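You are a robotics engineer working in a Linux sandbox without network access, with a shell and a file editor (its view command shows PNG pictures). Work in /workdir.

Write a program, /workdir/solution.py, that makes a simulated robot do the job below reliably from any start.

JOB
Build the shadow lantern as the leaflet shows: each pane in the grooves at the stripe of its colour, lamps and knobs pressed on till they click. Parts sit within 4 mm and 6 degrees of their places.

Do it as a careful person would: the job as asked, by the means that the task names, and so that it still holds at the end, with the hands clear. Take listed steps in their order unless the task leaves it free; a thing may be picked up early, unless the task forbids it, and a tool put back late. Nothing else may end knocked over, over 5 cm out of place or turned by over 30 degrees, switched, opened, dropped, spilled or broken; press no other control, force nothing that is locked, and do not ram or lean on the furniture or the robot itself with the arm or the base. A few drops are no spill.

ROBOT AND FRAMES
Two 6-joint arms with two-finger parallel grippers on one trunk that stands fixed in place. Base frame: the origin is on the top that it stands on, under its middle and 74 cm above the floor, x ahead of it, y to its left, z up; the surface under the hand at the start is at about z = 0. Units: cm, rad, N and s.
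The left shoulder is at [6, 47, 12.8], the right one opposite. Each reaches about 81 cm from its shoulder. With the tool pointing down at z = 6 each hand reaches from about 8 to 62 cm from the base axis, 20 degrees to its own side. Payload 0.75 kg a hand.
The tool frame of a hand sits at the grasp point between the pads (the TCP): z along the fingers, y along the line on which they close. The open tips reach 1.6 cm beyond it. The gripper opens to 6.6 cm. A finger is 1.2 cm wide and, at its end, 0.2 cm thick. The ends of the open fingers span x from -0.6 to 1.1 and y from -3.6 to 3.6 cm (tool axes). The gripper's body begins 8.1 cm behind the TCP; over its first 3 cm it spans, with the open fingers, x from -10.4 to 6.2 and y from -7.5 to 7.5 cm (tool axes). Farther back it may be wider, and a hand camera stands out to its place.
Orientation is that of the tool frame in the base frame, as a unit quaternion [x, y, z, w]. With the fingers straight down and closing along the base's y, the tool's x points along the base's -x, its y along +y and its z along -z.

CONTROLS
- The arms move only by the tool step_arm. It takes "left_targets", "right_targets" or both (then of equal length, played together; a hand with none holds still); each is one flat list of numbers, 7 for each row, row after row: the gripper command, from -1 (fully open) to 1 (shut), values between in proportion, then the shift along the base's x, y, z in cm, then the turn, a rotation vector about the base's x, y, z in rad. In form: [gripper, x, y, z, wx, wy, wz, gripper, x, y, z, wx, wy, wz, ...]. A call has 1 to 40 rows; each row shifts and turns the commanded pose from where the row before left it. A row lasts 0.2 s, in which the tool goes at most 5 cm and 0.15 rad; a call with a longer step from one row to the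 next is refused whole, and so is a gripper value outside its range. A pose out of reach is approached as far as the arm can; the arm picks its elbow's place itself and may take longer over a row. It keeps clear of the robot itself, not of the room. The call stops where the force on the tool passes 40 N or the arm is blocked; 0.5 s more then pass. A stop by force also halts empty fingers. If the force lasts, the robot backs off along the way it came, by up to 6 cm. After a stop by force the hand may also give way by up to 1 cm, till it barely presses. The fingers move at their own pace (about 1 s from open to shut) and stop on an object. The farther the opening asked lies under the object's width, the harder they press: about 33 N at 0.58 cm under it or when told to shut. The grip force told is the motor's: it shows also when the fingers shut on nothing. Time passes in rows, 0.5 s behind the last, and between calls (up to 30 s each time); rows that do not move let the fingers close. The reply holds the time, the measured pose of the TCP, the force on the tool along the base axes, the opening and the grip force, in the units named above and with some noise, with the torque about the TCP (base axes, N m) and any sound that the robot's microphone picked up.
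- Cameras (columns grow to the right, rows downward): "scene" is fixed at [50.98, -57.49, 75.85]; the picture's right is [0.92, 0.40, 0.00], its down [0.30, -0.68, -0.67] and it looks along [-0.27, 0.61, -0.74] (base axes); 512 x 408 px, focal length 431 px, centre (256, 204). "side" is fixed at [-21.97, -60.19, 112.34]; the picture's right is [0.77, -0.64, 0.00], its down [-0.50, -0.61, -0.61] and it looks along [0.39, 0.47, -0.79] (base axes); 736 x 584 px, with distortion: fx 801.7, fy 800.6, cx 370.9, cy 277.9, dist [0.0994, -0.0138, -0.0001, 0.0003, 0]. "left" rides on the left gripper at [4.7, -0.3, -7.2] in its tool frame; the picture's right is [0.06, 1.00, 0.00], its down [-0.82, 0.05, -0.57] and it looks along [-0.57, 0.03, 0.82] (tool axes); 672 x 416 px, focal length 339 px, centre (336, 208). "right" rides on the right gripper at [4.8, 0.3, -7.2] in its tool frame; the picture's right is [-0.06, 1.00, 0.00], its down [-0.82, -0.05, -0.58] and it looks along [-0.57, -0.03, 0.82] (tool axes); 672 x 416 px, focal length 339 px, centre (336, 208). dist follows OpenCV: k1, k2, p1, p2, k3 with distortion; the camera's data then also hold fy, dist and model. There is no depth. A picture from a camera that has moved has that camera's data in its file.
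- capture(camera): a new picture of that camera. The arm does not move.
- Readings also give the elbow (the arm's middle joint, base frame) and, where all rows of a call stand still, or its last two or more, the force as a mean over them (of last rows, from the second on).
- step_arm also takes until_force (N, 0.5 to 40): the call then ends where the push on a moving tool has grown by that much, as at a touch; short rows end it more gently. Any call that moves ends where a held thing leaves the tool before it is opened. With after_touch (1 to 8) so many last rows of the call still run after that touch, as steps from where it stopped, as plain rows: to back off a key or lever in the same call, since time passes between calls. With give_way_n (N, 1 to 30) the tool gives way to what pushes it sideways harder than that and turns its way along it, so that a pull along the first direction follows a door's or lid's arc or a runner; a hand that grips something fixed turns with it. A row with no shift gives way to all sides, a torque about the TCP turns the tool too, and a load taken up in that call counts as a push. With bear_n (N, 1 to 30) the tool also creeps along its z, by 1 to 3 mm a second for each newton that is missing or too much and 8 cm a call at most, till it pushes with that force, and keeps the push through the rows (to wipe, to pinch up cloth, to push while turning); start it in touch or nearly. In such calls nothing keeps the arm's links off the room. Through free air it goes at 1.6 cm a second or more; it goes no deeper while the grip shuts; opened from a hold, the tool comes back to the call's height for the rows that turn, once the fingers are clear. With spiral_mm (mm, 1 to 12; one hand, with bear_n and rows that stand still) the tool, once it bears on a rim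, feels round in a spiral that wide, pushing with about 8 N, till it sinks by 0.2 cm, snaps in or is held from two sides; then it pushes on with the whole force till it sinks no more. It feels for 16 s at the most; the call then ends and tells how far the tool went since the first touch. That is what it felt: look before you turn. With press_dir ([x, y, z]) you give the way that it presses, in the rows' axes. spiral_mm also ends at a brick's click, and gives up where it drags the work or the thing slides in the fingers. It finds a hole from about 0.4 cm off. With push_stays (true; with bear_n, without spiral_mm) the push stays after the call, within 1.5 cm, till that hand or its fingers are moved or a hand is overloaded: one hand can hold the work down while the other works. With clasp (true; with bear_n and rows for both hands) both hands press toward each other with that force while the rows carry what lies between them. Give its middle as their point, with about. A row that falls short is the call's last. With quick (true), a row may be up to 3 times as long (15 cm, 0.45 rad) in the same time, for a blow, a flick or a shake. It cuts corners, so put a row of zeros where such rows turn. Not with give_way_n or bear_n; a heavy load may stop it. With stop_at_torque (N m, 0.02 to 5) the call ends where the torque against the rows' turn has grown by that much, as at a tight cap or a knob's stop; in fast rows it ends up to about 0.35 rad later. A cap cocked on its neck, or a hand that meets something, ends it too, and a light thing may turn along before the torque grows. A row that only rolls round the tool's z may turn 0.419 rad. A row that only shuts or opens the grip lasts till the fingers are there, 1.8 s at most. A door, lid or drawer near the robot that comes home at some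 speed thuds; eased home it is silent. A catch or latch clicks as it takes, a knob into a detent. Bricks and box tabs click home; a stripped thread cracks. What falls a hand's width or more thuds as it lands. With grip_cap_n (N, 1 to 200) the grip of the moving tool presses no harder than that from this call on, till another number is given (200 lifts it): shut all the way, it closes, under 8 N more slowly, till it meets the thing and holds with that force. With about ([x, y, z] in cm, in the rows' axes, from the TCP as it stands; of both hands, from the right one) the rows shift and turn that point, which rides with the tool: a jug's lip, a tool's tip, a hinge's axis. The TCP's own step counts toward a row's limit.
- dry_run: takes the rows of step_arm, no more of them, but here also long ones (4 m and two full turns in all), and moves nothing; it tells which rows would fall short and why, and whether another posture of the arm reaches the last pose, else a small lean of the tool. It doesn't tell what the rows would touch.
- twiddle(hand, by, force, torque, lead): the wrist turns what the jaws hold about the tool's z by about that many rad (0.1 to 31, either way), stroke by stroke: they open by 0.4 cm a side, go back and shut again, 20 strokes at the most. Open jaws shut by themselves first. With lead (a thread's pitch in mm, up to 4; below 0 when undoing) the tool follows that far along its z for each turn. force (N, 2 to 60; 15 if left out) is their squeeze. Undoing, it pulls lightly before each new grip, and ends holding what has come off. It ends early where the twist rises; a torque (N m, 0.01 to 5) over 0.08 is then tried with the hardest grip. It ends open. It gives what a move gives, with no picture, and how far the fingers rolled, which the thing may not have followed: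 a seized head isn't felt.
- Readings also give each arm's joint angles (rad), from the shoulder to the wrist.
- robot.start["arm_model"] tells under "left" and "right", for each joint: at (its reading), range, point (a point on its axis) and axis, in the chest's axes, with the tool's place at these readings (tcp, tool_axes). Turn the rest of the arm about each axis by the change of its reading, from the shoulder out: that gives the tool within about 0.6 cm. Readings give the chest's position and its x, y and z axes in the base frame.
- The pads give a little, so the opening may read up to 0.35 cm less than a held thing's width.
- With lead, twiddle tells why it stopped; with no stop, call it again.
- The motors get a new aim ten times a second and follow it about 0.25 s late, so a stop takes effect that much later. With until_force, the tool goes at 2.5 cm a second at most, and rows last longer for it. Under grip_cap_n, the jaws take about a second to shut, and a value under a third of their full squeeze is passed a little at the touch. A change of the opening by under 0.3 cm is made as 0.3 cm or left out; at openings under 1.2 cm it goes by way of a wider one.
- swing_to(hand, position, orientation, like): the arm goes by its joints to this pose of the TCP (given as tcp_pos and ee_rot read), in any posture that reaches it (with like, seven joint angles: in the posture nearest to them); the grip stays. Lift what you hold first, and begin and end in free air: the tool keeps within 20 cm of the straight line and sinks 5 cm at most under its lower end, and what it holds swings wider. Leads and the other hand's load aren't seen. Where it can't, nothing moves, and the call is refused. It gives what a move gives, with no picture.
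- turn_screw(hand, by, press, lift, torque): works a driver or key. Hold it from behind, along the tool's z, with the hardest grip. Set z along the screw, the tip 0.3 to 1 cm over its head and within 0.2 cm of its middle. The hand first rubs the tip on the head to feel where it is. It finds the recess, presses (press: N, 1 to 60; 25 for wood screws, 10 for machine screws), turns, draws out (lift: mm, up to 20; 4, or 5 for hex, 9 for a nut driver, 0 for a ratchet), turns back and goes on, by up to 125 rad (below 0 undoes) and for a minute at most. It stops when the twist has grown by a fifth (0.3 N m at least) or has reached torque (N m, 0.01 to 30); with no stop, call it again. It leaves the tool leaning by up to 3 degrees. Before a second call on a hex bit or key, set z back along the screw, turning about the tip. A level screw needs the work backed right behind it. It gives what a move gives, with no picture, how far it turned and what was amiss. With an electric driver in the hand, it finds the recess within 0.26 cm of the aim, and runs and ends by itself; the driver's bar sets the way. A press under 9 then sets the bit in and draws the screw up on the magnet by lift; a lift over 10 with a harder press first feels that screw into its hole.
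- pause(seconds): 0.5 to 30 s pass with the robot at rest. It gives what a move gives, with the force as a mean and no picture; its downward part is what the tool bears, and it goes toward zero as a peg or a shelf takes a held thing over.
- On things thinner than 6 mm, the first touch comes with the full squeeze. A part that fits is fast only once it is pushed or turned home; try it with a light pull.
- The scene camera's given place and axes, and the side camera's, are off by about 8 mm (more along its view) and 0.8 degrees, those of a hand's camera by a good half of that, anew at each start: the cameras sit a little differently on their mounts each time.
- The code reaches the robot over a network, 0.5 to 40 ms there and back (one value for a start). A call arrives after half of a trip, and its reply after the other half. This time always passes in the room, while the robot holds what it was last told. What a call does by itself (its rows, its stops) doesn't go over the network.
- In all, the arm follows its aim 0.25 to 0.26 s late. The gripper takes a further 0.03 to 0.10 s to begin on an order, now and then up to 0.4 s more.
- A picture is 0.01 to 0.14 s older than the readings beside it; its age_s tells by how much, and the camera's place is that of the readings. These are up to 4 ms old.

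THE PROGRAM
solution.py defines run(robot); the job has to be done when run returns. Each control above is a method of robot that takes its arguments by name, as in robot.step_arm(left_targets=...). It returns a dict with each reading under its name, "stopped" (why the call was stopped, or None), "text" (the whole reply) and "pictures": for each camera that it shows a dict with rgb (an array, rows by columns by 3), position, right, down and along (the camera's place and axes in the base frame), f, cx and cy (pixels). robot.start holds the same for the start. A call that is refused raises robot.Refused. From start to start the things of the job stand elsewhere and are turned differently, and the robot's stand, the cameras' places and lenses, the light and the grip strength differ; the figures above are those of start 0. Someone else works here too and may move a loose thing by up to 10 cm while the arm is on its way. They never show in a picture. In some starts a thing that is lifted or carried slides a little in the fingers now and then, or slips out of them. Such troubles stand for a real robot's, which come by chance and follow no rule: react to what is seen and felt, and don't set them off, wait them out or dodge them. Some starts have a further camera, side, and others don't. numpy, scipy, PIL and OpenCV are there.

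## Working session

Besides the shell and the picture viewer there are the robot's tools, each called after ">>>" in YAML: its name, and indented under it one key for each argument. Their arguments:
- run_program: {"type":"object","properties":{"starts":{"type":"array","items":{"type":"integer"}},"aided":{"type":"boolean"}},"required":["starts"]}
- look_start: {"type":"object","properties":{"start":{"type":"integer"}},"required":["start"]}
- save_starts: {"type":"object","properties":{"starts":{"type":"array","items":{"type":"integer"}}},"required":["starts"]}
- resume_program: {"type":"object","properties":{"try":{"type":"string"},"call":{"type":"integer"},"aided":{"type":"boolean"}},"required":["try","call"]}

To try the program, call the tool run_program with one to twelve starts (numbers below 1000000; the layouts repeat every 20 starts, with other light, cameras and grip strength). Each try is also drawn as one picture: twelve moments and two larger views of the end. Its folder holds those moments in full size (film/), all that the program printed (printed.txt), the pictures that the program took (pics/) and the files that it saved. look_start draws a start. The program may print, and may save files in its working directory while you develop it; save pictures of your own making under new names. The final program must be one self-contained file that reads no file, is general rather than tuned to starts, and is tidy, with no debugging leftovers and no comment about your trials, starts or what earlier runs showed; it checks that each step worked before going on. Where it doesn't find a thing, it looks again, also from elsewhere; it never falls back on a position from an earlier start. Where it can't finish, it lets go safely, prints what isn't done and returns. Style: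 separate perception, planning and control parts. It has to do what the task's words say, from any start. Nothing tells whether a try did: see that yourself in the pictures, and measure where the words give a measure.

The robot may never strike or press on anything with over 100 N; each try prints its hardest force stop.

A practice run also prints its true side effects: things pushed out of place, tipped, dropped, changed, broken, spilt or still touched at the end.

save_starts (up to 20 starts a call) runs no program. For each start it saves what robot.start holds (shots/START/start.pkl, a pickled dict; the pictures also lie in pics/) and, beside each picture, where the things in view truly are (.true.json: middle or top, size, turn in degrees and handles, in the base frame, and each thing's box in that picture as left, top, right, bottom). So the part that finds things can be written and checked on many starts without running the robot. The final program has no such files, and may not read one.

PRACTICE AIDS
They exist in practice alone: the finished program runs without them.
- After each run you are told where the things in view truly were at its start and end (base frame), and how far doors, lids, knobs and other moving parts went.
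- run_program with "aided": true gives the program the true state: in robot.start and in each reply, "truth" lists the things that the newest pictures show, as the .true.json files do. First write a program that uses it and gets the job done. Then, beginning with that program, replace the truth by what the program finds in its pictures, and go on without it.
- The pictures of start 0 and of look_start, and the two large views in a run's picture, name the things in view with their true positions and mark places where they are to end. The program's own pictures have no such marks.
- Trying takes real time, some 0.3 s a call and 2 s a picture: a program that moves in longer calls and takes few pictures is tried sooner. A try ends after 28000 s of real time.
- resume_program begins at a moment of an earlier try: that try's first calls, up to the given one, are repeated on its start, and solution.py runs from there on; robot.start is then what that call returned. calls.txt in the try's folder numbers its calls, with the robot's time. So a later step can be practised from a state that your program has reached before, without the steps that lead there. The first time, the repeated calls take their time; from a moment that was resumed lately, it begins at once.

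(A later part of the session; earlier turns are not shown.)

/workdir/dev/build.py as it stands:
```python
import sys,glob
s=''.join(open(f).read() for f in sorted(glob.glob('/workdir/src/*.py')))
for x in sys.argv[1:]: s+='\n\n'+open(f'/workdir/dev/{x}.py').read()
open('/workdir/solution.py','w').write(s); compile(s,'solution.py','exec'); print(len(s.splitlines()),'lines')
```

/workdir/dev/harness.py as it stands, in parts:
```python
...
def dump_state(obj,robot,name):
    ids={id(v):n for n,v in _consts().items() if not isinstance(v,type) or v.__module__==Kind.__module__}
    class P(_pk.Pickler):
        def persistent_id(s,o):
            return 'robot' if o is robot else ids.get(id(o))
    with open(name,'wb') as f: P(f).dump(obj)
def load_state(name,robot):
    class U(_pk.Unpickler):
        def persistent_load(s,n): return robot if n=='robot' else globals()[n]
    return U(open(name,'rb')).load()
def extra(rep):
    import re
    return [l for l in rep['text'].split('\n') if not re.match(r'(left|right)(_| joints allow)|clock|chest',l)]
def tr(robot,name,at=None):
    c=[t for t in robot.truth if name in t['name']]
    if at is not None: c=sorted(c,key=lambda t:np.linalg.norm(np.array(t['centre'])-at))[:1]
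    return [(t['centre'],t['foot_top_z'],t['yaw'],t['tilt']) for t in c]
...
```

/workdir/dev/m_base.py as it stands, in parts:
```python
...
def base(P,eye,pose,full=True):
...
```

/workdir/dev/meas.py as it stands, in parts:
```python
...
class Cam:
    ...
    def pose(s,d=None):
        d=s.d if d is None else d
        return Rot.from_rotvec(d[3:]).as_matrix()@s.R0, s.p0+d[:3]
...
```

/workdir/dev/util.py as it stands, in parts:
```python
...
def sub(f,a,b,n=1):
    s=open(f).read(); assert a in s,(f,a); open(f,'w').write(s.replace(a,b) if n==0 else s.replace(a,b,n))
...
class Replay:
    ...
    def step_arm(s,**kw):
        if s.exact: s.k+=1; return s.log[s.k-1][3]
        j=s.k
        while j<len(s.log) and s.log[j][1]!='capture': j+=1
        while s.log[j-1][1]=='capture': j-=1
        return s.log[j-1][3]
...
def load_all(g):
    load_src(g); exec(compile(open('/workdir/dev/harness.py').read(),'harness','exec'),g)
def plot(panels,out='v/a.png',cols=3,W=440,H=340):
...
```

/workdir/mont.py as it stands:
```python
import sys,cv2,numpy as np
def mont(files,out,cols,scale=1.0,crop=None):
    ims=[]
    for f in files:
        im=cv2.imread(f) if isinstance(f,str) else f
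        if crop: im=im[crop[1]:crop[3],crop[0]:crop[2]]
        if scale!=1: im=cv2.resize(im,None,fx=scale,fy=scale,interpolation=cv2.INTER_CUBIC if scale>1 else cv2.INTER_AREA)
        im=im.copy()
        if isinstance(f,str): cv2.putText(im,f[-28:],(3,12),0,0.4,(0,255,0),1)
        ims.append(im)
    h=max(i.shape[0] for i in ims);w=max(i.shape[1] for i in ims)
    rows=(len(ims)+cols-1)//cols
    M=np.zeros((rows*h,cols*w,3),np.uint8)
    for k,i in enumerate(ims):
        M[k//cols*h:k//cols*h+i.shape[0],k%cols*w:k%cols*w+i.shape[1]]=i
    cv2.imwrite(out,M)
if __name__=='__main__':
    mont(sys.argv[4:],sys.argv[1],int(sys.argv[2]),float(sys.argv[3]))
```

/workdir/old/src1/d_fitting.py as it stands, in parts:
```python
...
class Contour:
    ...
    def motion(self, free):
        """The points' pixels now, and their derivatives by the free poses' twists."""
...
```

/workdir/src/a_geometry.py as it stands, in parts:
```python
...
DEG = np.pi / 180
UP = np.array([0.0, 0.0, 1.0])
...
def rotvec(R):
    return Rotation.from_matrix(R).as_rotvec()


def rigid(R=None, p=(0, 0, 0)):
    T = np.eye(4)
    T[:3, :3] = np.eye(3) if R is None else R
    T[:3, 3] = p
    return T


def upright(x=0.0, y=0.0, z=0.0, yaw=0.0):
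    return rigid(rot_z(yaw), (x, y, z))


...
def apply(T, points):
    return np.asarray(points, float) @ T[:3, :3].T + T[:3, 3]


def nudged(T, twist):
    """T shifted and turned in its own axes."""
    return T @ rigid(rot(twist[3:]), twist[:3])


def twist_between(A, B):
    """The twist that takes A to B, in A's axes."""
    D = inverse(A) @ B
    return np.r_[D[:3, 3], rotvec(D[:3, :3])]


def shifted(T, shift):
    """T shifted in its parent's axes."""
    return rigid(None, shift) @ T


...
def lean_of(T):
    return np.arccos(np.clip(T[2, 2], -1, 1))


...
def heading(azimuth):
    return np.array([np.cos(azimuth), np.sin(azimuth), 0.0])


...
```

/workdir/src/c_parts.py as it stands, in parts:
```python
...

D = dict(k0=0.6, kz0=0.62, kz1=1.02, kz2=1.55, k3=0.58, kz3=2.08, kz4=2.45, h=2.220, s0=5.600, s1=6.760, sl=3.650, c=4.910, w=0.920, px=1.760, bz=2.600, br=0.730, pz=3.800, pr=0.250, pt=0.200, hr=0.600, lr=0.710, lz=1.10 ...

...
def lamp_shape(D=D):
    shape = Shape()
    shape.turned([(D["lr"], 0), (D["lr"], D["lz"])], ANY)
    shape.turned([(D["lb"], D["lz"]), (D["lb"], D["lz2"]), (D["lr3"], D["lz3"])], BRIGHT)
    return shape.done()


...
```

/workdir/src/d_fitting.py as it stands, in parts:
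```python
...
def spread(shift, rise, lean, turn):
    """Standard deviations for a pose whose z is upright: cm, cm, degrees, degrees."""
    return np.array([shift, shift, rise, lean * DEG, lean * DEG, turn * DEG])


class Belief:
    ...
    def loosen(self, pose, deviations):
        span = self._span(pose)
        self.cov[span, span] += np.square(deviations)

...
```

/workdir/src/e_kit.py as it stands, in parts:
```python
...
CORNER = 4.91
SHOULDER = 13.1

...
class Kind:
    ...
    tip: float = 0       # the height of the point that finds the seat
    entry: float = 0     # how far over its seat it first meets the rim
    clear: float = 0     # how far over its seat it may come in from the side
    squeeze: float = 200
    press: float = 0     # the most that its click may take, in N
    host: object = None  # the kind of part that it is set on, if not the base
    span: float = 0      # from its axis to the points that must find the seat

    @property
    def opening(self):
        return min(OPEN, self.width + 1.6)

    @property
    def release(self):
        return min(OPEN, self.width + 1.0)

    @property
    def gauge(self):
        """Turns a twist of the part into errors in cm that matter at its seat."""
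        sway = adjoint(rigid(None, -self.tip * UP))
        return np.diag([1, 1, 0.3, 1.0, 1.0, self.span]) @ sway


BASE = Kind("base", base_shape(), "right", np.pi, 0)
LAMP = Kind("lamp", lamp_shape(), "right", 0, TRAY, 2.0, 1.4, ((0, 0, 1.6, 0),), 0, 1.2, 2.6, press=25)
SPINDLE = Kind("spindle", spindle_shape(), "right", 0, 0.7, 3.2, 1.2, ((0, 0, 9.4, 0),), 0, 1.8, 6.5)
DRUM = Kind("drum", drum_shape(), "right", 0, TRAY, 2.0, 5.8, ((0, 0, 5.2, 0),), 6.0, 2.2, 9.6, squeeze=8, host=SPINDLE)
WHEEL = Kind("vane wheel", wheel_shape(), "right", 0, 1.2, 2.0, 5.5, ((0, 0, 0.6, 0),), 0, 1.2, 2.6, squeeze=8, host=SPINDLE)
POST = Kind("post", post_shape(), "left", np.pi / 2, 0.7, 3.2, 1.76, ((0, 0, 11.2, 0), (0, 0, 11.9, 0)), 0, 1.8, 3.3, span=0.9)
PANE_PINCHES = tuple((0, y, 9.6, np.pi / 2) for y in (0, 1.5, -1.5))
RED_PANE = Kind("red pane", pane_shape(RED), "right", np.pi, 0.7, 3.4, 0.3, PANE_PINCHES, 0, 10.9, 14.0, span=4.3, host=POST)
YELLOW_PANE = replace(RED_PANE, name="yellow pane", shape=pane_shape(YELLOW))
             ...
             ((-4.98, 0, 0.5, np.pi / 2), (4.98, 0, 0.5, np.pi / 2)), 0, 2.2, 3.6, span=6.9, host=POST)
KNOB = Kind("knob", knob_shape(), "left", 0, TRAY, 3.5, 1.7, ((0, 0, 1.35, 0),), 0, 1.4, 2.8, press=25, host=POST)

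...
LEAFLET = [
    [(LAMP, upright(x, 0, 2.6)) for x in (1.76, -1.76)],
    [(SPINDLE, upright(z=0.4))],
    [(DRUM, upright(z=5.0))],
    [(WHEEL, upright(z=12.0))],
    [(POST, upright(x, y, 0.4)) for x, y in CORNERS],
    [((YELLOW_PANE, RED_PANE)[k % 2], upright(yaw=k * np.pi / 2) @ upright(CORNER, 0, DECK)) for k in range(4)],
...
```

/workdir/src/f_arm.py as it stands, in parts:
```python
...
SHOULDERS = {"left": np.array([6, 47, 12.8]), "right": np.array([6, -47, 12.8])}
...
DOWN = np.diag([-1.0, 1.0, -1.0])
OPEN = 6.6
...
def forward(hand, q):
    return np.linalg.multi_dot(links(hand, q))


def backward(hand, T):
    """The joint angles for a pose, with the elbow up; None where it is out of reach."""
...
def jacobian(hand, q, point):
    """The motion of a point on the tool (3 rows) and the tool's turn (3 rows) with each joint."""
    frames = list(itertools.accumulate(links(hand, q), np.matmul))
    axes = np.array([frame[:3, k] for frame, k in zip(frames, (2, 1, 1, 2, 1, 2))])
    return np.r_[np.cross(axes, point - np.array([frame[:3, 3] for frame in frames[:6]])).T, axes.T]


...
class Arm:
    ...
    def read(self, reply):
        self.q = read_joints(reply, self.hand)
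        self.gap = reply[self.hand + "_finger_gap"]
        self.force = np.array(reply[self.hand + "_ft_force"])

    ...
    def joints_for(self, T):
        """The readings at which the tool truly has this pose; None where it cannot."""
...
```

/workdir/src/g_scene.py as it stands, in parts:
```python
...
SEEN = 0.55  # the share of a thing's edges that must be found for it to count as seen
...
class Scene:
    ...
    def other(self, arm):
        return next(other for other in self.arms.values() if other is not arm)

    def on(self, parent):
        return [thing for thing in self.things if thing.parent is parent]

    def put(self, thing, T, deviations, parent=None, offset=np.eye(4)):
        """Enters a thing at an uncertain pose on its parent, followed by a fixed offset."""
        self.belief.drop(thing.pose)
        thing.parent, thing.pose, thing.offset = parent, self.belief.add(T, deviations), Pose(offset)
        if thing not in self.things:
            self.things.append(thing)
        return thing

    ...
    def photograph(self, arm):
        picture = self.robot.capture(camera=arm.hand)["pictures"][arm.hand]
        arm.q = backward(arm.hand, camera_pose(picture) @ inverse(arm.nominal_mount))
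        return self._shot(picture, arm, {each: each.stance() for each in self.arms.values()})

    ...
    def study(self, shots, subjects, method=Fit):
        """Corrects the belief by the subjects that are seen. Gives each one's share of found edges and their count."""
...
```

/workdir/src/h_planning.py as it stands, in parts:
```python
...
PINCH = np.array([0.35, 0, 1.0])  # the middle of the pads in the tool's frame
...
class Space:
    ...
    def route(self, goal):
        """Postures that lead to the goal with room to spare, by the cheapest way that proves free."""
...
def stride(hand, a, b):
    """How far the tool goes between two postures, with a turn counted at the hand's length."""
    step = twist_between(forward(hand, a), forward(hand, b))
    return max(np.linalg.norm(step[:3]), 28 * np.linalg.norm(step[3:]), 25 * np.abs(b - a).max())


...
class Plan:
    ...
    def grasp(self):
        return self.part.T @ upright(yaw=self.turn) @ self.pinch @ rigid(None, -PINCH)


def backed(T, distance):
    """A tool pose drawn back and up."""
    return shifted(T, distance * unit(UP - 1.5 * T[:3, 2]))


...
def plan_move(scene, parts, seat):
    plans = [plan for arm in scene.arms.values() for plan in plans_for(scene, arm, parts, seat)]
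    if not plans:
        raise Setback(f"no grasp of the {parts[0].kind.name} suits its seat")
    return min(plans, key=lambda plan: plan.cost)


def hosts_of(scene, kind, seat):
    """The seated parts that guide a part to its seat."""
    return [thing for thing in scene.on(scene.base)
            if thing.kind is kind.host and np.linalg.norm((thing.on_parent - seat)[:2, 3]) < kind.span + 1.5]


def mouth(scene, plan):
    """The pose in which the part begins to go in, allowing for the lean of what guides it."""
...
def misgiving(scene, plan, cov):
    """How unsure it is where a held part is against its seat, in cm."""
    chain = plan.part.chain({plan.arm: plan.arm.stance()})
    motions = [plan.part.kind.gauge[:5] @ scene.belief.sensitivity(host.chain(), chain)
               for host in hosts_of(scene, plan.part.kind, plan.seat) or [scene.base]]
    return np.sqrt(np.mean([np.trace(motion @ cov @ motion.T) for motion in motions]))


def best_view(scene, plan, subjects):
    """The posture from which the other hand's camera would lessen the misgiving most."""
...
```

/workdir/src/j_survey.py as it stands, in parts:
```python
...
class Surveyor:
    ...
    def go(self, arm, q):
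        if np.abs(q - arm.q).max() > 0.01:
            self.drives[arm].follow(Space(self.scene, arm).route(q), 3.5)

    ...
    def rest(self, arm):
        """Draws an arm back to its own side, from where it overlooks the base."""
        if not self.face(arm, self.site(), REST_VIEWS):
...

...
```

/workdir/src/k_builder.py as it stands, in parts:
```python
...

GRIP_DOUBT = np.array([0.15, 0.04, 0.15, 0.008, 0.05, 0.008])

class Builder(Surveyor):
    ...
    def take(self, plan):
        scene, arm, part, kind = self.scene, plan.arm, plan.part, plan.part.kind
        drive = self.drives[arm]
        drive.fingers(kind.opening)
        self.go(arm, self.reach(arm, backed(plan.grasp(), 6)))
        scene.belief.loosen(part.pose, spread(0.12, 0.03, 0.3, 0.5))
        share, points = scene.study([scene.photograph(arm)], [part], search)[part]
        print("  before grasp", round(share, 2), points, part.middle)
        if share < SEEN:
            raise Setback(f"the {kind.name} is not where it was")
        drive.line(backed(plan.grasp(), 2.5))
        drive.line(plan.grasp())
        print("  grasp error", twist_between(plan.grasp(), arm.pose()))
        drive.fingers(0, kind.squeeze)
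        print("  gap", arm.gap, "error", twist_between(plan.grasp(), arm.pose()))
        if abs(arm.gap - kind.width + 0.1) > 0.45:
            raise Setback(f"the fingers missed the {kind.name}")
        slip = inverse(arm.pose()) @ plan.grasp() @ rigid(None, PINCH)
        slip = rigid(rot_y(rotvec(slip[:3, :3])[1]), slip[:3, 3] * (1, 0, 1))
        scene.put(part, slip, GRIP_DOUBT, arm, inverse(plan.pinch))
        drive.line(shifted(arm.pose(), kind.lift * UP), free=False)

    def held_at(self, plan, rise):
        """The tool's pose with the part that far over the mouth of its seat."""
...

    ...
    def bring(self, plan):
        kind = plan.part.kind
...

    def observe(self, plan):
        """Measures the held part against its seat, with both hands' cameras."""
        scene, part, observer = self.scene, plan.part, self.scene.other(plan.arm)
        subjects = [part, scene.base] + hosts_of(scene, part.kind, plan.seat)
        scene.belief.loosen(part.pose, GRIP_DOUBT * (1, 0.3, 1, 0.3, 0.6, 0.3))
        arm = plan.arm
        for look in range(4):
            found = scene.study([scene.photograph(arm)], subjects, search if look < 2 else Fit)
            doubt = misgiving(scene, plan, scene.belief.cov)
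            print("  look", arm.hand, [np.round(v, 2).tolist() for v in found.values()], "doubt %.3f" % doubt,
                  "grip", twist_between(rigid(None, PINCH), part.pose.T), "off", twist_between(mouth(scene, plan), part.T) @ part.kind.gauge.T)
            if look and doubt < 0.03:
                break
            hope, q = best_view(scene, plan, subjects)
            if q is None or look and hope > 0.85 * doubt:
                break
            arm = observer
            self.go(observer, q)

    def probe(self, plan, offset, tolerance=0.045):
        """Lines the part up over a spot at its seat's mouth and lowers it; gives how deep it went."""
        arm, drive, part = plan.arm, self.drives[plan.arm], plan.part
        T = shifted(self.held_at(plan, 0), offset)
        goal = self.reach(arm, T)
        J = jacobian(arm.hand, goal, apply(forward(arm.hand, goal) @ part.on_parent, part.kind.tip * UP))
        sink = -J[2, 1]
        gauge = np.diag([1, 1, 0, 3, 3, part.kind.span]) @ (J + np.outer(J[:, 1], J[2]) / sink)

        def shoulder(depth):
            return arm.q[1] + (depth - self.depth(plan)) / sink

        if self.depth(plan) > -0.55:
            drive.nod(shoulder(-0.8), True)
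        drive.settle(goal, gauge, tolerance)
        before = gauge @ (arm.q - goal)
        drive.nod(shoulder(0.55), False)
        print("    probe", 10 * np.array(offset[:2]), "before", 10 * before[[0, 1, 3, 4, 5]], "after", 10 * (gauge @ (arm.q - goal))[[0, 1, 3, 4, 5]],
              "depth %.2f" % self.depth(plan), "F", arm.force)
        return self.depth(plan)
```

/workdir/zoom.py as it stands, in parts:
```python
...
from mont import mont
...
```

```bash
cd /workdir && cp -r src src_old1 && cat > src/i_drive.py <<'EOF'


# ======================================================================================
# Control 1: moving soft, sticky joints
# ======================================================================================

class Setback(Exception):
    """A step did not go as planned; it may be tried again."""


def eased(count):
    return (1 - np.cos(np.pi * np.arange(1, count + 1) / count)) / 2


class Drive:
    """Commands one arm. A joint rests at its command less a sag and less a drag against its last motion."""

    SAG = np.array([0, -8, 15, 0, -25, 0]) * 1e-3
    DRAG = np.array([1.5, 10.5, 8, 3, 3.5, 1.5]) * 1e-3
    SCATTER = np.array([1.2, 1.8, 1.8, 2.5, 2.5, 3]) * 1e-3
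    STIFFNESS = np.array([100, 265, 290, 55, 110, 20]) * 100.0  # N cm / rad

    def __init__(self, robot, arm, arms, start):
        self.robot, self.arm, self.arms, self.hand = robot, arm, arms, arm.hand
        self.aim = rigid(DOWN, start[arm.hand + "_tcp_pos"])
        self.sag, self.doubt = self.SAG.copy(), np.full(6, 0.01 ** 2)
        self.grip, self.sounds = -1.0, []

    def send(self, commands, **options):
        """Plays joint commands, one for each row."""
        for first in range(0, len(commands), 40):
            rows, aims = [], [self.aim] + [forward(self.hand, c) for c in commands[first:first + 40]]
            for a, b in zip(aims, aims[1:]):
                rows += [self.grip, *(b[:3, 3] - a[:3, 3]), *rotvec(b[:3, :3] @ a[:3, :3].T)]
            self._call(rows, **options)
            self.aim = aims[-1]

    def _call(self, rows, **options):
        reply = self.robot.step_arm(**{self.hand + "_targets": [float(x) for x in rows]}, **options)
        for arm in self.arms:
            arm.read(reply)
        self.sounds += [line for line in reply["text"].splitlines() if "sound" in line or "hear" in line]
        if extra(reply): print("      text", extra(reply))  # DBG
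        if reply["stopped"] or "out of reach" in reply["text"]:
            self.aim = forward(self.hand, self.arm.q)
            self.doubt += 0.02 ** 2
            raise Setback(f"the {self.hand} arm was stopped ({reply['stopped']})")

    def _play(self, legs, free, slack=True):
        """Plays legs of postures. After a free one, which touches nothing, the sag is corrected."""
        start, commands = self.arm.q, []
        last = start
        for leg in legs:
            steps = np.diff([last, *leg], axis=0)
            ways = np.clip(steps / (0.05 * np.abs(steps).max(1, keepdims=True) + 1e-9), -1, 1)
            ways *= np.abs(steps).sum(0) > 0.0025
            commands += list(np.array(leg) + self.sag + self.DRAG * ways)
            last = leg[-1]
        self.send(commands + commands[-1:] + [last + self.sag] * slack)
        if free:
            self.doubt += (0.0007 + 0.02 * np.abs(last - start).max()) ** 2
            gain = self.doubt / (self.doubt + self.SCATTER ** 2 + (self.DRAG * (1 - np.abs(ways[-1]))) ** 2)
            self.sag += gain * (last - self.arm.q)
            self.doubt *= 1 - gain

    def follow(self, path, pace=3.5):
        """Goes from posture to posture through free air, at most pace cm a row."""
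        self._play([a + eased(int(1.5 * stride(self.hand, a, b) / pace) + 2)[:, None] * (b - a)
                    for a, b in zip([self.arm.q, *path], path)], True)

    def line(self, *poses, pace=1.0, free=True, slack=True):
        """Takes the tool straight from pose to pose."""
        legs = []
        for a, b in zip([self.arm.pose(), *poses], poses):
            twist = twist_between(a, b)
            count = int(1.5 * max(np.linalg.norm(twist[:3]), 20 * np.linalg.norm(twist[3:])) / pace) + 2
            legs.append([self.arm.joints_for(nudged(a, twist * share)) for share in eased(count)])
            if any(q is None for q in legs[-1]):
                raise Setback(f"a straight move is beyond the {self.hand} arm's reach")
        self._play(legs, free, slack)

    def push(self, posture, point, force):
        """Bears down at a point on the tool, with each joint commanded just so far that it keeps the posture."""
        torques = -force * jacobian(self.hand, posture, point)[2]
        start, end = backward(self.hand, self.aim), posture + self.sag + torques / self.STIFFNESS
        self.send([start + (end - start) * share for share in (0.3, 0.6, 0.85, 1, 1)])

    def relax(self):
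        self.send([self.arm.q + self.sag])

    def fingers(self, gap, squeeze=200):
        self.grip = float(np.clip(1 - 2 * gap / OPEN, -1, 1))
        self._call([self.grip, 0, 0, 0, 0, 0, 0], grip_cap_n=squeeze)
EOF
python3 - <<'EOF'
import sys; sys.path.insert(0,'dev')
from util import sub
sub('src/j_survey.py','.route(q), 3.5)','.route(q))')
sub('src/c_parts.py','pr=0.250','pr=0.290')
sub('src/c_parts.py','lr=0.710, lz=1.100, lb=0.690, lz2=2.450, lr3=0.450, lz3=2.750','lr=0.705, lz=1.240, lb=0.680, lz2=2.350, lr3=0.350, lz3=2.760')
sub('src/c_parts.py','(D["lb"], D["lz2"]), (D["lr3"], D["lz3"])','(D["lb"], D["lz2"]), (0.58, 2.6), (D["lr3"], D["lz3"])')
sub('src/e_kit.py','0, 1.8, 3.3, span=0.9','0, 1.62, 3.1, span=0.9')
sub('src/e_kit.py','upright(x, y, 0.4))','upright(x, y, 0.6))')
sub('src/e_kit.py','SHOULDER = 13.1','SHOULDER = 13.28')
sub('src/e_kit.py','0, 10.9, 14.0, span=4.3','0, 11.06, 14.2, span=4.3')
sub('src/e_kit.py','0, 1.8, 6.5)','0, 1.62, 6.3)')
sub('src/e_kit.py','upright(z=0.4))','upright(z=0.6))')
s=open('src/k_builder.py').read()
s=s[:s.index('    def probe')]
s=s.replace('''        drive.line(backed(plan.grasp(), 2.5))
        drive.line(plan.grasp())
''','''        drive.line(backed(plan.grasp(), 2.5))
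        drive.line(plan.grasp(), pace=0.8)
''')
s=s.replace("GRIP_DOUBT = np.array([0.15, 0.04, 0.15, 0.008, 0.05, 0.008])","GRIP_DOUBT = np.array([0.15, 0.04, 0.15, 0.008, 0.025, 0.008])")
s+='''    def peck(self, plan, offset):
        """Lowers the part onto a spot at its seat's mouth; gives how deep it went."""
        drive = self.drives[plan.arm]
        high, low, deep = (shifted(self.held_at(plan, rise), offset) for rise in (1.0, 0.3, -0.55))
        depth = self.depth(plan)
        drive.line(*[high] * (depth > -0.7), low, pace=0.5, slack=False)
        before = self.off(plan)  # DBG
        drive.line(deep, pace=0.5, free=False, slack=False)
        print("    peck", (10 * np.array(offset[:2])).round(1), "hover", before, "landed", self.off(plan), "F", plan.arm.force)  # DBG
        return self.depth(plan)

    def off(self, plan):  # DBG
        tip, M, T = plan.part.kind.tip * UP, mouth(self.scene, plan), plan.part.T  # DBG
        return np.r_[10 * (apply(T, tip) - apply(M, tip)), 1000 * rotvec(T[:3, :3] @ M[:3, :3].T)].round(1)  # DBG
'''
s=s.replace("depth = self.depth(plan)\n        drive.line(*[high] * (depth > -0.7), low","drive.line(*[high] * int(self.depth(plan) > -0.7), low")
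open('src/k_builder.py','w').write(s)
EOF
cat > dev/x_exp.py <<'EOF'
@experiment
def run(robot):
    job=load_state('/workdir/runs/009_start0/s0.pkl',robot); job.__class__=Builder; sc=job.scene
    kind,seat=max(LEAFLET[0],key=lambda s:np.linalg.norm((sc.base.T@s[1])[:3,3]-SHOULDERS['right']))
    for a in sc.arms.values(): job.rest(a)
    plan=plan_move(sc,[t for t in sc.things if t.kind is kind and t.parent is not sc.base],seat); arm=plan.arm; d=job.drives[arm]; part=plan.part
    print(arm.hand,plan.pinch)
    job.take(plan); job.bring(plan); job.observe(plan); print('  ',robot.n,tr(robot,'lamp',part.middle),part.middle)
    dump_state((job,plan),robot,f's{robot.n}.pkl')
    rng=np.random.default_rng(0)
    for k in range(16):
        job.peck(plan,np.r_[rng.normal(size=2)*.1*(k>2),0])
    for k in range(15):
        if job.peck(plan,np.r_[rng.normal(size=2)*.03,0])>.3: break
    print(robot.n,tr(robot,'base'),tr(robot,'lamp',part.middle),part.middle)
    d.line(job.held_at(plan,-kind.entry),pace=.5,free=False,slack=False); print('down',job.off(plan),arm.force)
    dump_state((job,plan),robot,f's{robot.n}.pkl'); q=arm.q
    for f in range(5,41,5):
        d.push(q,apply(forward(arm.hand,q)@part.on_parent,(0,0,0)),f); print(robot.n,'push',f,job.off(plan),arm.force,(1e3*(arm.q-q)).round(1),tr(robot,'base'),tr(robot,'lamp',part.middle))
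        if 'click' in robot.last['text']: break
    print(robot.last['text']); print(robot.last.keys())
    d.relax(); print('relaxed',job.off(plan),arm.force)
    d.fingers(kind.release); d.line(backed(arm.pose(),4)); sc.photograph(arm); print(tr(robot,'lamp',part.middle))
EOF
python3 dev/build.py harness x_exp
```

```text
1654 lines
```

>>> resume_program:
  try: "009_start0"
  call: 30
  aided: true

```text
start 0: the program ran to its end; ended at 215 s after 57 calls; force stops 0; side effects: lan lamp2 is still touched; picture: runs/020_start0/film.png
truly, at the start (base frame, cm): lantern base middle [31.1, -4.4, 1.9], turned 171.0 degrees; bamboo spindle middle [37.0, -34.5, 7.2], turned -90.0 degrees; picture drum middle [28.0, -34.5, 3.9], turned -90.0 degrees; vane wheel middle [19.0, -33.5, 1.7], turned -90.0 degrees; lantern post middle [39.5, 25.0, 8.2], turned -90.0 degrees; lantern post middle [39.5, 20.0, 8.2], turned -90.0 degrees; lantern post middle [39.5, 15.0, 8.2], turned -90.0 degrees; lantern post middle [39.5, 10.0, 8.2], turned -90.0 degrees; red lantern pane middle [24.9, -23.0, 6.1], turned -90.0 degrees; yellow lantern pane middle [29.9, -23.0, 6.1], turned -90.0 degrees; red lantern pane middle [34.9, -23.0, 6.1], turned -90.0 degrees; yellow lantern pane middle [39.9, -23.0, 6.1], turned -90.0 degrees; lantern top frame middle [24.5, 12.8, 1.6], turned -90.0 degrees; little lamp middle [18.0, -19.0, 1.8], turned -90.0 degrees; little lamp middle [18.0, -23.5, 1.8], turned -90.0 degrees; gold knob middle [18.5, 26.0, 1.7], turned -90.0 degrees
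truly, at the end (base frame, cm): lantern base middle [31.1, -4.4, 1.9], turned 171.0 degrees; bamboo spindle middle [37.0, -34.5, 7.2], turned -90.0 degrees; picture drum middle [28.0, -34.5, 3.9], turned -90.0 degrees; vane wheel middle [19.0, -33.5, 1.7], turned -90.0 degrees; lantern post middle [39.5, 25.0, 8.2], turned -90.0 degrees; lantern post middle [39.5, 20.0, 8.2], turned -90.0 degrees; lantern post middle [39.5, 15.0, 8.2], turned -90.0 degrees; lantern post middle [39.5, 10.0, 8.2], turned -90.0 degrees; red lantern pane middle [24.9, -23.0, 6.1], turned -90.0 degrees; yellow lantern pane middle [29.9, -23.0, 6.1], turned -90.0 degrees; red lantern pane middle [34.9, -23.0, 6.1], turned -90.0 degrees; yellow lantern pane middle [39.9, -23.0, 6.1], turned -90.0 degrees; lantern top frame middle [24.5, 12.8, 1.6], turned -90.0 degrees; little lamp middle [18.0, -19.0, 1.8], turned -90.0 degrees; little lamp middle [32.8, -4.7, 4.2], turned -59.0 degrees; gold knob middle [18.5, 26.0, 1.7], turned -90.0 degrees
time 127.00591039657593
```

```bash
cd /workdir && cat runs/020_start0/out.txt | cut -c1-330
```

```text
right [[-0.985  0.     0.174  0.   ]
 [ 0.     1.     0.     0.   ]
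 [-0.174  0.    -0.985  1.6  ]
 [ 0.     0.     0.     1.   ]]
  before grasp 0.92 52 [ 17.882 -23.48    1.816]
  grasp error [ 0.006  0.027 -0.023 -0.003  0.002 -0.003]
  gap 1.27 error [-0.039  0.095 -0.037 -0.006 -0.001 -0.002]
  look right [[0.87, 29.0], [0.96, 283.0]] doubt 0.065 grip [ 0.126 -0.006 -0.081  0.003  0.019 -0.001] off [-0.177 -0.042  0.18  -0.006  0.034  0.   ]
  look left [[0.88, 17.0], [0.86, 518.0]] doubt 0.043 grip [ 0.017 -0.023  0.132  0.002  0.041 -0.   ] off [-0.061 -0.104  0.139 -0.007  0.053  0.   ]
   13 [([32.9, -4.7, 5.9], [4.4, 7.3], -59.0, 1)] [32.863 -4.613  5.667]
    peck [ 0. -0.] hover [-0.1 -0.8  3.5  0.9 -0.8 -1.3] landed [ 0.9  1.  -1.9  5.1 -4.8  0.3] F [-0.6 -0.1  8.7]
    peck [0. 0.] hover [ 0.3  0.   4.3  2.6 -3.4 -0.4] landed [ 0.  -0.1 -3.1  4.5 -4.2  0.7] F [-2.1 -1.8  5.6]
    peck [-0.  0.] hover [ 0.6  0.5  3.6  1.  -3.4  0.2] landed [ 0.8  0.7 -2.   4.8 -5.5  0.8] F [-0.4 -1.1 11.7]
    peck [1.3 0.9] hover [0.  1.6 2.  3.9 1.4 0.6] landed [ 1.3  2.3 -1.9  7.3 -4.5  1.9] F [-0.6 -0.6 12.1]
    peck [-0.7 -1.3] hover [-0.4 -1.2  4.3 -0.3 -2.7  4.4] landed [-0.3 -0.9 -4.9  4.8 -3.8 -1.5] F [0.4 0.8 1.3]
    peck [-0.6  0. ] hover [ 0.3  0.3  2.7 -0.5  0.8 -3.6] landed [-0.  -0.3 -4.6  0.4  0.6 -3. ] F [0.4 1.  2.4]
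    peck [-2.3 -0.2] hover [-2.2 -0.8  0.  -0.6  0.2 -3.5] landed [-1.5  0.4 -2.2  6.9 -5.  -2.5] F [-0.5  0.  11.3]
    peck [-1.2 -0.7] hover [-2.5 -0.9  2.3  2.4  1.4  4.6] landed [-1.5 -0.8 -2.   4.  -3.3 -0.6] F [-1.  -0.8  8.5]
    peck [-0.5 -0.3] hover [-0.9 -0.   3.8 -0.3 -1.3 -1. ] landed [-0.2  0.8 -2.1  3.  -3.1  0. ] F [-0.1 -0.3  8.9]
    peck [0.4 1. ] hover [ 0.   1.1  4.   4.3 -1.3  1.1] landed [ 0.7  2.3 -2.   8.9 -4.   2.5] F [-0.9 -1.7  7.3]
    peck [-0.1  1.4] hover [ 0.6  0.9  4.   1.3 -1.5  1.8] landed [ 0.6  1.5 -2.2  4.5 -3.1  2.7] F [-0.4 -1.3  8.1]
    peck [-0.7  0.4] hover [ 0.2  0.2  3.5 -0.8  0.1  0.9] landed [ 0.1 -0.5 -6.1 -0.6  0.6  1.1] F [-0.4  0.3  1.1]
    peck [0.9 0.1] hover [ 1.1  1.   3.2 -1.7  0.8  0.7] landed [ 0.2 -0.1 -6.3 -2.6  3.3  2. ] F [-0.6 -0.7  1.1]
    peck [-0.7 -0.9] hover [-0.8 -1.7  1.6 -2.   4.   2.3] landed [ 0.1 -0.6 -4.6  3.2 -0.6  3.6] F [0.4 1.2 2.4]
    peck [-0.5  0.2] hover [-1.   0.   3.4 -2.3  0.7  2.8] landed [ 0.2  2.4 -1.5  9.  -3.7 -3.5] F [-0.5 -1.  10.7]
    peck [-1.  -0.2] hover [-1.4  0.9  1.3  1.  -2.   1.8] landed [-0.6  2.2 -1.7  9.2 -6.3  1.7] F [ 0.  -0.1 11.1]
    peck [-0.   0.2] hover [ 0.1  0.2  3.8  1.1  2.2 -4.7] landed [ 0.8 -0.1 -3.1  2.2 -0.3 -4.2] F [-0.9 -1.2  5.3]
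47 [([31.1, -4.4, 1.9], [0.0, 3.8], 171.0, 0)] [([32.9, -4.6, 5.0], [3.6, 6.5], -59.0, 1)] [32.857 -4.572  4.893]
down [  0.4  -0.2 -10.6   3.5  -0.4  -3.7] [0.3 0.1 3.2]
49 push 5 [  0.3  -0.1 -10.6   3.5  -0.4  -3.2] [ 0.5 -0.5  3.8] [ 0.1  0.3 -0.1  0.2 -0.1 -0.5] [([31.1, -4.4, 1.9], [0.0, 3.8], 171.0, 0)] [([32.8, -4.7, 4.3], [2.9, 5.7], -59.0, 1)]
50 push 10 [  0.3  -0.1 -10.7   4.6   1.6  -1.9] [-0.9 -0.2  8.6] [-1.   0.5 -0.2  3.5 -0.2 -4.3] [([31.1, -4.4, 1.9], [0.0, 3.8], 171.0, 0)] [([32.8, -4.7, 4.3], [2.9, 5.7], -59.0, 1)]
      text ['heard: snap']
51 push 15 [  0.6  -0.5 -11.5   4.1   0.4  -1.7] [-0.9 -1.3 14.9] [-1.4  0.8  2.1  2.1 -3.1 -4.2] [([31.1, -4.4, 1.9], [0.0, 3.8], 171.0, 0)] [([32.8, -4.7, 4.2], [2.8, 5.6], -59.0, 1)]
52 push 20 [  0.4  -0.7 -11.6   3.7   0.3  -0.5] [ 0.5 -0.2 17.4] [-1.3  0.4  3.2  2.  -3.6 -5.4] [([31.1, -4.4, 1.9], [0.0, 3.8], 171.0, 0)] [([32.8, -4.7, 4.2], [2.8, 5.6], -59.0, 1)]
53 push 25 [  0.5  -0.7 -11.8   3.4  -1.6  -0. ] [ 0.6  1.5 24.6] [-0.7  0.3  4.  -0.2 -4.9 -4.2] [([31.1, -4.4, 1.9], [0.0, 3.8], 171.0, 0)] [([32.8, -4.7, 4.2], [2.8, 5.6], -59.0, 1)]
54 push 30 [  0.5  -0.7 -11.9   3.4  -1.6  -0. ] [ 2.   2.  25.7] [-0.7  0.2  4.5 -0.2 -5.3 -4.2] [([31.1, -4.4, 1.9], [0.0, 3.8], 171.0, 0)] [([32.8, -4.7, 4.2], [2.8, 5.6], -59.0, 1)]
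55 push 35 [  0.2  -1.  -12.5   4.3   1.3   0.2] [ 2.4  3.1 28.7] [-1.9  0.6  6.1  3.6 -6.7 -7.3] [([31.1, -4.4, 1.9], [0.0, 3.8], 171.0, 0)] [([32.8, -4.7, 4.2], [2.8, 5.6], -59.0, 0)]
56 push 40 [  0.3  -1.1 -12.8   2.3  -1.3  -4. ] [ 0.9  3.  29.7] [-0.2  0.9  6.5 -1.8 -6.8  1. ] [([31.1, -4.4, 1.9], [0.0, 3.8], 171.0, 0)] [([32.8, -4.7, 4.2], [2.8, 5.6], -59.0, 0)]
clock: 215.0
left_tcp_pos: [24.87, 2.73, 9.66]
left_ee_rot: [0.36, 0.842, -0.15, 0.373]
left_ft_force: [-0.3, -0.4, -0.3]
left_ft_torque: [0.0, -0.01, 0.0]
left_finger_gap: 6.6
left_finger_force: 0.0
left_joint angles: [1.326, 0.173, 0.0, 2.047, -1.175, 0.422, 1.504]
left_elbow: [8.71, 36.31, 41.29]
right_tcp_pos: [32.91, -4.86, 5.34]
right_ee_rot: [-0.396, 0.912, 0.058, 0.092]
right_ft_force: [0.9, 3.0, 29.7]
right_ft_torque: [0.11, -0.06, -0.03]
right_finger_gap: 1.27
right_finger_force: 32.8
right_joint angles: [1.005, 0.449, 0.0, 1.548, -0.009, 0.929, 0.188]
right_elbow: [15.9, -31.5, 37.19]
right joints allow a turn about the tool's z of: [2.793, -3.142]
chest position: [-0.01, -0.0, 12.78]
chest axes: [[1.0, 0.0, 0.0003], [0.0, 1.0, 0.0], [-0.0003, 0.0, 1.0]]
dict_keys(['stopped', 'text', 'clock', 'left_tcp_pos', 'left_ee_rot', 'left_ft_force', 'left_ft_torque', 'left_finger_gap', 'left_finger_force', 'left_joint angles', 'left_elbow', 'right_tcp_pos', 'right_ee_rot', 'right_ft_force', 'right_ft_torque', 'right_finger_gap', 'right_finger_force', 'right_joint angles', 'right_elbow', "
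Traceback (most recent call last):
  File "solution.py", line 1626, in run
    try: body(robot)
         ~~~~^^^^^^^
  File "solution.py", line 1653, in run
    d.relax(); print('relaxed',job.off(plan),arm.force)
    ~~~~~~~^^
  File "solution.py", line 1404, in relax
    self.send([self.arm.q + self.sag])
    ~~~~~~~~~^^^^^^^^^^^^^^^^^^^^^^^^^
  File "solution.py", line 1350, in send
    self._call(rows, **options)
    ~~~~~~~~~~^^^^^^^^^^^^^^^^^
  File "solution.py", line 1354, in _call
    reply = self.robot.step_arm(**{self.hand + "_targets": [float(x) for x in rows]}, **options)
  File "solution.py", line 1597, in call
    rep=f(**kw); s.n+=1; s.note(rep); s.last=rep
Refused: row 1 steps farther than a row can; nothing moved
```

```bash
cd /workdir && python3 - <<'EOF'
import sys; sys.path.insert(0,'dev')
from util import sub
sub('src/i_drive.py','''        self.sounds += [line for line in reply["text"].splitlines() if "sound" in line or "hear" in line]
''','''        self.sounds += [line for line in reply["text"].splitlines() if line.startswith("heard")]
''')
sub('src/i_drive.py','''        start, end = backward(self.hand, self.aim), posture + self.sag + torques / self.STIFFNESS
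        self.send([start + (end - start) * share for share in (0.3, 0.6, 0.85, 1, 1)])

    def relax(self):
        self.send([self.arm.q + self.sag])
''','''        self._ramp(posture + self.sag + torques / self.STIFFNESS)

    def relax(self):
        self._ramp(self.arm.q + self.sag)

    def _ramp(self, command):
        start = backward(self.hand, self.aim)
        self.send([*(start + eased(4)[:, None] * (command - start)), command])
''')
sub('src/e_kit.py','upright(x, 0, 2.6))','upright(x, 0, 2.78))')
sub('src/e_kit.py','0, 1.2, 2.6, press=25)','0, 1.02, 2.5, press=45)')
sub('src/e_kit.py','press=25, host=POST','press=45, host=POST')
sub('src/e_kit.py','''    @property
    def gauge(self):''','''    @property
    def grip_doubt(self):
        """How far it may sit from its planned place between the pads; a long part pivots more easily."""
        lever = abs(self.pinches[0][2] - self.tip) + self.span
        return np.array([0.15, 0.04, 0.15, 0.008, 0.008 + 0.003 * lever, 0.008])

    @property
    def gauge(self):''')
s=open('src/k_builder.py').read()
s=s.replace("GRIP_DOUBT = np.array([0.15, 0.04, 0.15, 0.008, 0.025, 0.008])\n\n\n","PECK_DEPTH = 0.8\nPECKS = 30\n\n\n").replace("slip, GRIP_DOUBT,","slip, kind.grip_doubt,")
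s=s[:s.index('    def observe')]
s+='''    def subjects(self, plan):
        return [plan.part, self.scene.base] + hosts_of(self.scene, plan.part.kind, plan.seat)

    def unsettle(self, plan, share):
        """Allows for the base, the hosts and the held part having shifted since they were seen."""
        scene = self.scene
        scene.belief.loosen(plan.part.pose, share * plan.part.kind.grip_doubt)
        scene.belief.loosen(scene.base.pose, share * spread(0.1, 0, 0, 0.6))
        for host in self.subjects(plan)[2:]:
            scene.belief.loosen(host.pose, share * spread(0.03, 0, 0.6, 1.5))

    def look(self, plan, arm, method=search):
        scene, part = self.scene, plan.part  # DBG
        found = self.scene.study([self.scene.photograph(arm)], self.subjects(plan), method)
        print("  look", arm.hand, [np.round(v, 2).tolist() for v in found.values()], "doubt %.3f" % misgiving(scene, plan, scene.belief.cov), "grip", twist_between(rigid(None, PINCH), part.pose.T), "off", self.off(plan))  # DBG
        return found

    def observe(self, plan):
        """Measures the held part against its seat, with both hands' cameras."""
        scene, observer = self.scene, self.scene.other(plan.arm)
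        self.unsettle(plan, 0.6)
        self.look(plan, plan.arm)
        for count in range(3):
            doubt = misgiving(scene, plan, scene.belief.cov)
            if count and doubt < 0.03:
                break
            hope, q = best_view(scene, plan, self.subjects(plan))
            if q is None or count and hope > 0.85 * doubt:
                break
            self.go(observer, q)
            self.look(plan, observer, Fit if count else search)

    def peck(self, plan, offset):
        """Lowers the part onto a spot at its seat's mouth; says whether it went in."""
        drive = self.drives[plan.arm]
        high, low, deep = (shifted(self.held_at(plan, rise), offset) for rise in (1.0, 0.35, -PECK_DEPTH))
        drive.line(*[high] * int(self.depth(plan) > -0.7), low, pace=0.5, slack=False)
        before = self.off(plan)  # DBG
        drive.line(deep, pace=0.5, free=False, slack=False)
        print("    peck", (10 * np.array(offset[:2])).round(1), "hover", before, "landed", self.off(plan), "F", plan.arm.force)  # DBG
        return self.depth(plan) > 0.55 * PECK_DEPTH

    def enter(self, plan):
        """Pecks in a widening pattern till the part goes in, with a fresh look now and then."""
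        for count in range(PECKS):
            if count and count % 5 == 0:
                self.drives[plan.arm].line(self.held_at(plan, 1.0), pace=0.5)
                self.unsettle(plan, 0.4)
                for arm in self.drives:
                    self.look(plan, arm)
            if self.peck(plan, 0.045 * np.sqrt(max(0, count - 1)) * heading(2.4 * count)):
                return
        raise Setback(f"the {plan.part.kind.name} does not find its seat")

    def lower(self, plan):
        """Slides the part down to its seat, from where it went in."""
        arm, part, drive = plan.arm, plan.part, self.drives[plan.arm]
        for _ in range(4):
            left = part.kind.entry - self.depth(plan)
            drive.line(shifted(arm.pose(), -(left + 0.2) * UP), pace=0.6, free=False, slack=False)
            print("    lower", self.off(plan), "F", arm.force)  # DBG
            if part.kind.entry - self.depth(plan) < 0.3:
                return
            drive.line(shifted(arm.pose(), 0.3 * UP), pace=0.5, free=False, slack=False)
        raise Setback(f"the {part.kind.name} sticks short of its seat")

    def press(self, plan):
        """Pushes harder and harder till the part clicks."""
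        arm, drive, posture = plan.arm, self.drives[plan.arm], plan.arm.q
        foot = (forward(arm.hand, posture) @ plan.part.on_parent)[:3, 3]
        drive.sounds.clear()
        for force in range(10, plan.part.kind.press + 1, 5):
            drive.push(posture, foot, force)
            print("    push", force, self.off(plan), "F", arm.force)  # DBG
            if any(word in sound for sound in drive.sounds for word in ("snap", "click")):
                return
        raise Setback(f"the {plan.part.kind.name} does not click")

    def release(self, plan):
        scene, arm, part, drive = self.scene, plan.arm, plan.part, self.drives[plan.arm]
        drive.relax()
        drive.fingers(part.kind.release)
        scene.put(part, plan.seat, spread(0.06, 0.15, 1, 2 * bool(part.kind.period)), scene.base)
        tool = arm.pose()
        drive.line(backed(tool, 2), pace=0.6)
        drive.line(backed(tool, 5))

    def confirm(self, plan):
        """Checks with both cameras that the part sits where it should."""
        scene, part = self.scene, plan.part
        scene.belief.loosen(scene.base.pose, spread(0.1, 0, 0, 0.6))
        share, points = scene.study([scene.photograph(arm) for arm in self.drives], [part, scene.base], search)[part]
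        miss = twist_between(plan.seat, part.on_parent)
        print("  confirm", round(share, 2), points, miss)  # DBG
        if share < SEEN or np.linalg.norm(miss[:3]) > 0.35 or lean_of(part.on_parent) > 5 * DEG:
            raise Setback(f"the {part.kind.name} is not seen at its seat")

    def install(self, kind, seat):
        scene = self.scene
        plan = plan_move(scene, [t for t in scene.things if t.kind is kind and t.parent is not scene.base], seat)
        print(kind.name, plan.arm.hand, "tilt %.0f cost %.1f" % (np.degrees(np.arccos(-plan.pinch[2, 2])), plan.cost), seat[:3, 3])  # DBG
        self.rest(scene.other(plan.arm))
        self.take(plan)
        self.bring(plan)
        self.observe(plan)
        mark(self, plan, "over")  # DBG
        self.enter(plan)
        self.lower(plan)
        if kind.press:
            self.press(plan)
        self.release(plan)
        self.confirm(plan)
        mark(self, plan, "done")  # DBG

    def agenda(self):
        """The seats in the leaflet's order; within a step, the far ones first."""
        base = self.scene.base.T
        return [task for step in LEAFLET for task in
                sorted(step, key=lambda task: -np.linalg.norm((base @ task[1])[:3, 3] - SHOULDERS[task[0].hand]))]

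    def off(self, plan):  # DBG
        tip, M, T = plan.part.kind.tip * UP, mouth(self.scene, plan), plan.part.T  # DBG
        return np.r_[10 * (apply(T, tip) - apply(M, tip)), 1000 * rotvec(T[:3, :3] @ M[:3, :3].T)].round(1)  # DBG
'''
open('src/k_builder.py','w').write(s)
open('dev/harness.py','a').write('''def mark(job,plan,what):
    robot=job.scene.robot; part=plan.part; n=robot.n+robot.first
    print('  ==',what,'call',n,'clock',robot.last['clock'],'true',tr(robot,part.kind.name.split()[-1],part.middle),'mine',part.middle,'base',tr(robot,'base'))
    dump_state((job,plan),robot,f's{n}.pkl')
def resumed(robot,run,call):
    robot.first=call; r=load_state(f'/workdir/runs/{run}/s{call}.pkl',robot); r[0].__class__=Builder; return r
def remaining(job):
    sc=job.scene
    return [(k,s) for k,s in job.agenda() if not any(t.kind is k and np.linalg.norm((t.on_parent-s)[:3,3])<1.5 for t in sc.on(sc.base))]
''')
sub('dev/harness.py','s.n=0;','s.n=0; s.first=0;')
EOF
cat > dev/x_exp.py <<'EOF'
@experiment
def run(robot):
    robot.first=30
    job=load_state('/workdir/runs/009_start0/s0.pkl',robot); job.__class__=Builder; sc=job.scene
    for kind,seat in job.agenda()[:5]: job.install(kind,seat)
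EOF
python3 dev/build.py harness x_exp
```

```text
1746 lines
```

>>> resume_program:
  try: "009_start0"
  call: 30
  aided: true

```text
start 0: the program ran to its end; ended at 131 s after 13 calls; force stops 0; side effects: lan lamp2 is still touched; picture: runs/021_start0/film.png
truly, at the start (base frame, cm): lantern base middle [31.1, -4.4, 1.9], turned 171.0 degrees; bamboo spindle middle [37.0, -34.5, 7.2], turned -90.0 degrees; picture drum middle [28.0, -34.5, 3.9], turned -90.0 degrees; vane wheel middle [19.0, -33.5, 1.7], turned -90.0 degrees; lantern post middle [39.5, 25.0, 8.2], turned -90.0 degrees; lantern post middle [39.5, 20.0, 8.2], turned -90.0 degrees; lantern post middle [39.5, 15.0, 8.2], turned -90.0 degrees; lantern post middle [39.5, 10.0, 8.2], turned -90.0 degrees; red lantern pane middle [24.9, -23.0, 6.1], turned -90.0 degrees; yellow lantern pane middle [29.9, -23.0, 6.1], turned -90.0 degrees; red lantern pane middle [34.9, -23.0, 6.1], turned -90.0 degrees; yellow lantern pane middle [39.9, -23.0, 6.1], turned -90.0 degrees; lantern top frame middle [24.5, 12.8, 1.6], turned -90.0 degrees; little lamp middle [18.0, -19.0, 1.8], turned -90.0 degrees; little lamp middle [18.0, -23.5, 1.8], turned -90.0 degrees; gold knob middle [18.5, 26.0, 1.7], turned -90.0 degrees
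truly, at the end (base frame, cm): lantern base middle [31.1, -4.4, 1.9], turned 171.0 degrees; bamboo spindle middle [37.0, -34.5, 7.2], turned -90.0 degrees; picture drum middle [28.0, -34.5, 3.9], turned -90.0 degrees; vane wheel middle [19.0, -33.5, 1.7], turned -90.0 degrees; lantern post middle [39.5, 25.0, 8.2], turned -90.0 degrees; lantern post middle [39.5, 20.0, 8.2], turned -90.0 degrees; lantern post middle [39.5, 15.0, 8.2], turned -90.0 degrees; lantern post middle [39.5, 10.0, 8.2], turned -90.0 degrees; red lantern pane middle [24.9, -23.0, 6.1], turned -90.0 degrees; yellow lantern pane middle [29.9, -23.0, 6.1], turned -90.0 degrees; red lantern pane middle [34.9, -23.0, 6.1], turned -90.0 degrees; yellow lantern pane middle [39.9, -23.0, 6.1], turned -90.0 degrees; lantern top frame middle [24.5, 12.8, 1.6], turned -90.0 degrees; little lamp middle [18.0, -19.0, 1.8], turned -90.0 degrees; little lamp middle [32.9, -4.6, 6.0], turned -59.0 degrees; gold knob middle [18.5, 26.0, 1.7], turned -90.0 degrees
time 28.612393617630005
```

```bash
cd /workdir && cat runs/021_start0/out.txt | cut -c1-250
```

```text
lamp right tilt 10 cost 0.7 [-1.76  0.    2.78]
  before grasp 0.92 52 [ 17.87  -23.48    1.816]
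  grasp error [ 0.128 -0.047  0.012  0.001  0.003  0.001]
  gap 1.24 error [ 0.066  0.053  0.001 -0.004 -0.     0.001]
  look right [[0.9, 27.0], [0.96, 279.0]] doubt 0.061 grip [ 0.014  0.001 -0.14   0.     0.009 -0.   ] off [ -0.4  -0.7   7.  -12.6  12.3  -2.3]
  look left [[0.81, 16.0], [0.91, 508.0]] doubt 0.035 grip [-0.059 -0.009 -0.002 -0.001  0.015  0.   ] off [  0.2  -0.5   6.5 -17.4  15.5   0.1]
Traceback (most recent call last):
  File "solution.py", line 1727, in run
    try: body(robot)
         ~~~~^^^^^^^
  File "solution.py", line 1746, in run
    for kind,seat in job.agenda()[:5]: job.install(kind,seat)
                                       ~~~~~~~~~~~^^^^^^^^^^^
  File "solution.py", line 1666, in install
    mark(self, plan, "over")  # DBG
    ~~~~^^^^^^^^^^^^^^^^^^^^
  File "solution.py", line 1733, in mark
    print('  ==',what,'call',n,'clock',robot.last['clock'],'true',tr(robot,part.kind.name.split()[-1],part.middle),'mine',part.middle,'base',tr(robot,'base'))
                                       ~~~~~~~~~~^^^^^^^^^
KeyError: 'clock'
```

```bash
cd /workdir && python3 - <<'EOF'
import sys; sys.path.insert(0,'dev')
from util import sub
sub('dev/harness.py',"robot.last['clock']","robot.clock")
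sub('dev/harness.py',"s.last=rep","s.last=rep; s.clock=rep.get('clock',s.clock)")
sub('dev/harness.py',"s.first=0;","s.first=0; s.clock=0;")
EOF
python3 dev/build.py harness x_exp
```

```text
1746 lines
```

>>> resume_program:
  try: "009_start0"
  call: 30
  aided: true

```text
start 0: the program ran to its end; ended at 337 s after 121 calls; force stops 0; side effects: none; picture: runs/022_start0/film.png
truly, at the start (base frame, cm): lantern base middle [31.1, -4.4, 1.9], turned 171.0 degrees; bamboo spindle middle [37.0, -34.5, 7.2], turned -90.0 degrees; picture drum middle [28.0, -34.5, 3.9], turned -90.0 degrees; vane wheel middle [19.0, -33.5, 1.7], turned -90.0 degrees; lantern post middle [39.5, 25.0, 8.2], turned -90.0 degrees; lantern post middle [39.5, 20.0, 8.2], turned -90.0 degrees; lantern post middle [39.5, 15.0, 8.2], turned -90.0 degrees; lantern post middle [39.5, 10.0, 8.2], turned -90.0 degrees; red lantern pane middle [24.9, -23.0, 6.1], turned -90.0 degrees; yellow lantern pane middle [29.9, -23.0, 6.1], turned -90.0 degrees; red lantern pane middle [34.9, -23.0, 6.1], turned -90.0 degrees; yellow lantern pane middle [39.9, -23.0, 6.1], turned -90.0 degrees; lantern top frame middle [24.5, 12.8, 1.6], turned -90.0 degrees; little lamp middle [18.0, -19.0, 1.8], turned -90.0 degrees; little lamp middle [18.0, -23.5, 1.8], turned -90.0 degrees; gold knob middle [18.5, 26.0, 1.7], turned -90.0 degrees
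truly, at the end (base frame, cm): lantern base middle [31.0, -4.5, 1.9], turned 171.0 degrees; bamboo spindle middle [31.1, -4.5, 7.1], turned -37.0 degrees; picture drum middle [31.1, -4.5, 8.5], turned -58.0 degrees; vane wheel middle [31.1, -4.5, 12.5], turned -99.0 degrees; lantern post middle [39.5, 25.0, 8.2], turned -90.0 degrees; lantern post middle [39.5, 20.0, 8.2], turned -90.0 degrees; lantern post middle [39.5, 15.0, 8.2], turned -90.0 degrees; lantern post middle [39.5, 10.0, 8.2], turned -90.0 degrees; red lantern pane middle [25.0, -23.1, 6.1], turned -90.0 degrees; yellow lantern pane middle [30.1, -23.1, 6.1], turned -90.0 degrees; red lantern pane middle [35.1, -23.0, 6.1], turned -90.0 degrees; yellow lantern pane middle [40.1, -23.0, 6.1], turned -90.0 degrees; lantern top frame middle [24.5, 12.8, 1.6], turned -90.0 degrees; little lamp middle [29.3, -4.2, 4.2], turned -79.0 degrees; little lamp middle [32.8, -4.8, 4.2], turned -58.0 degrees; gold knob middle [18.5, 26.0, 1.7], turned -90.0 degrees
time 240.56574034690857
```

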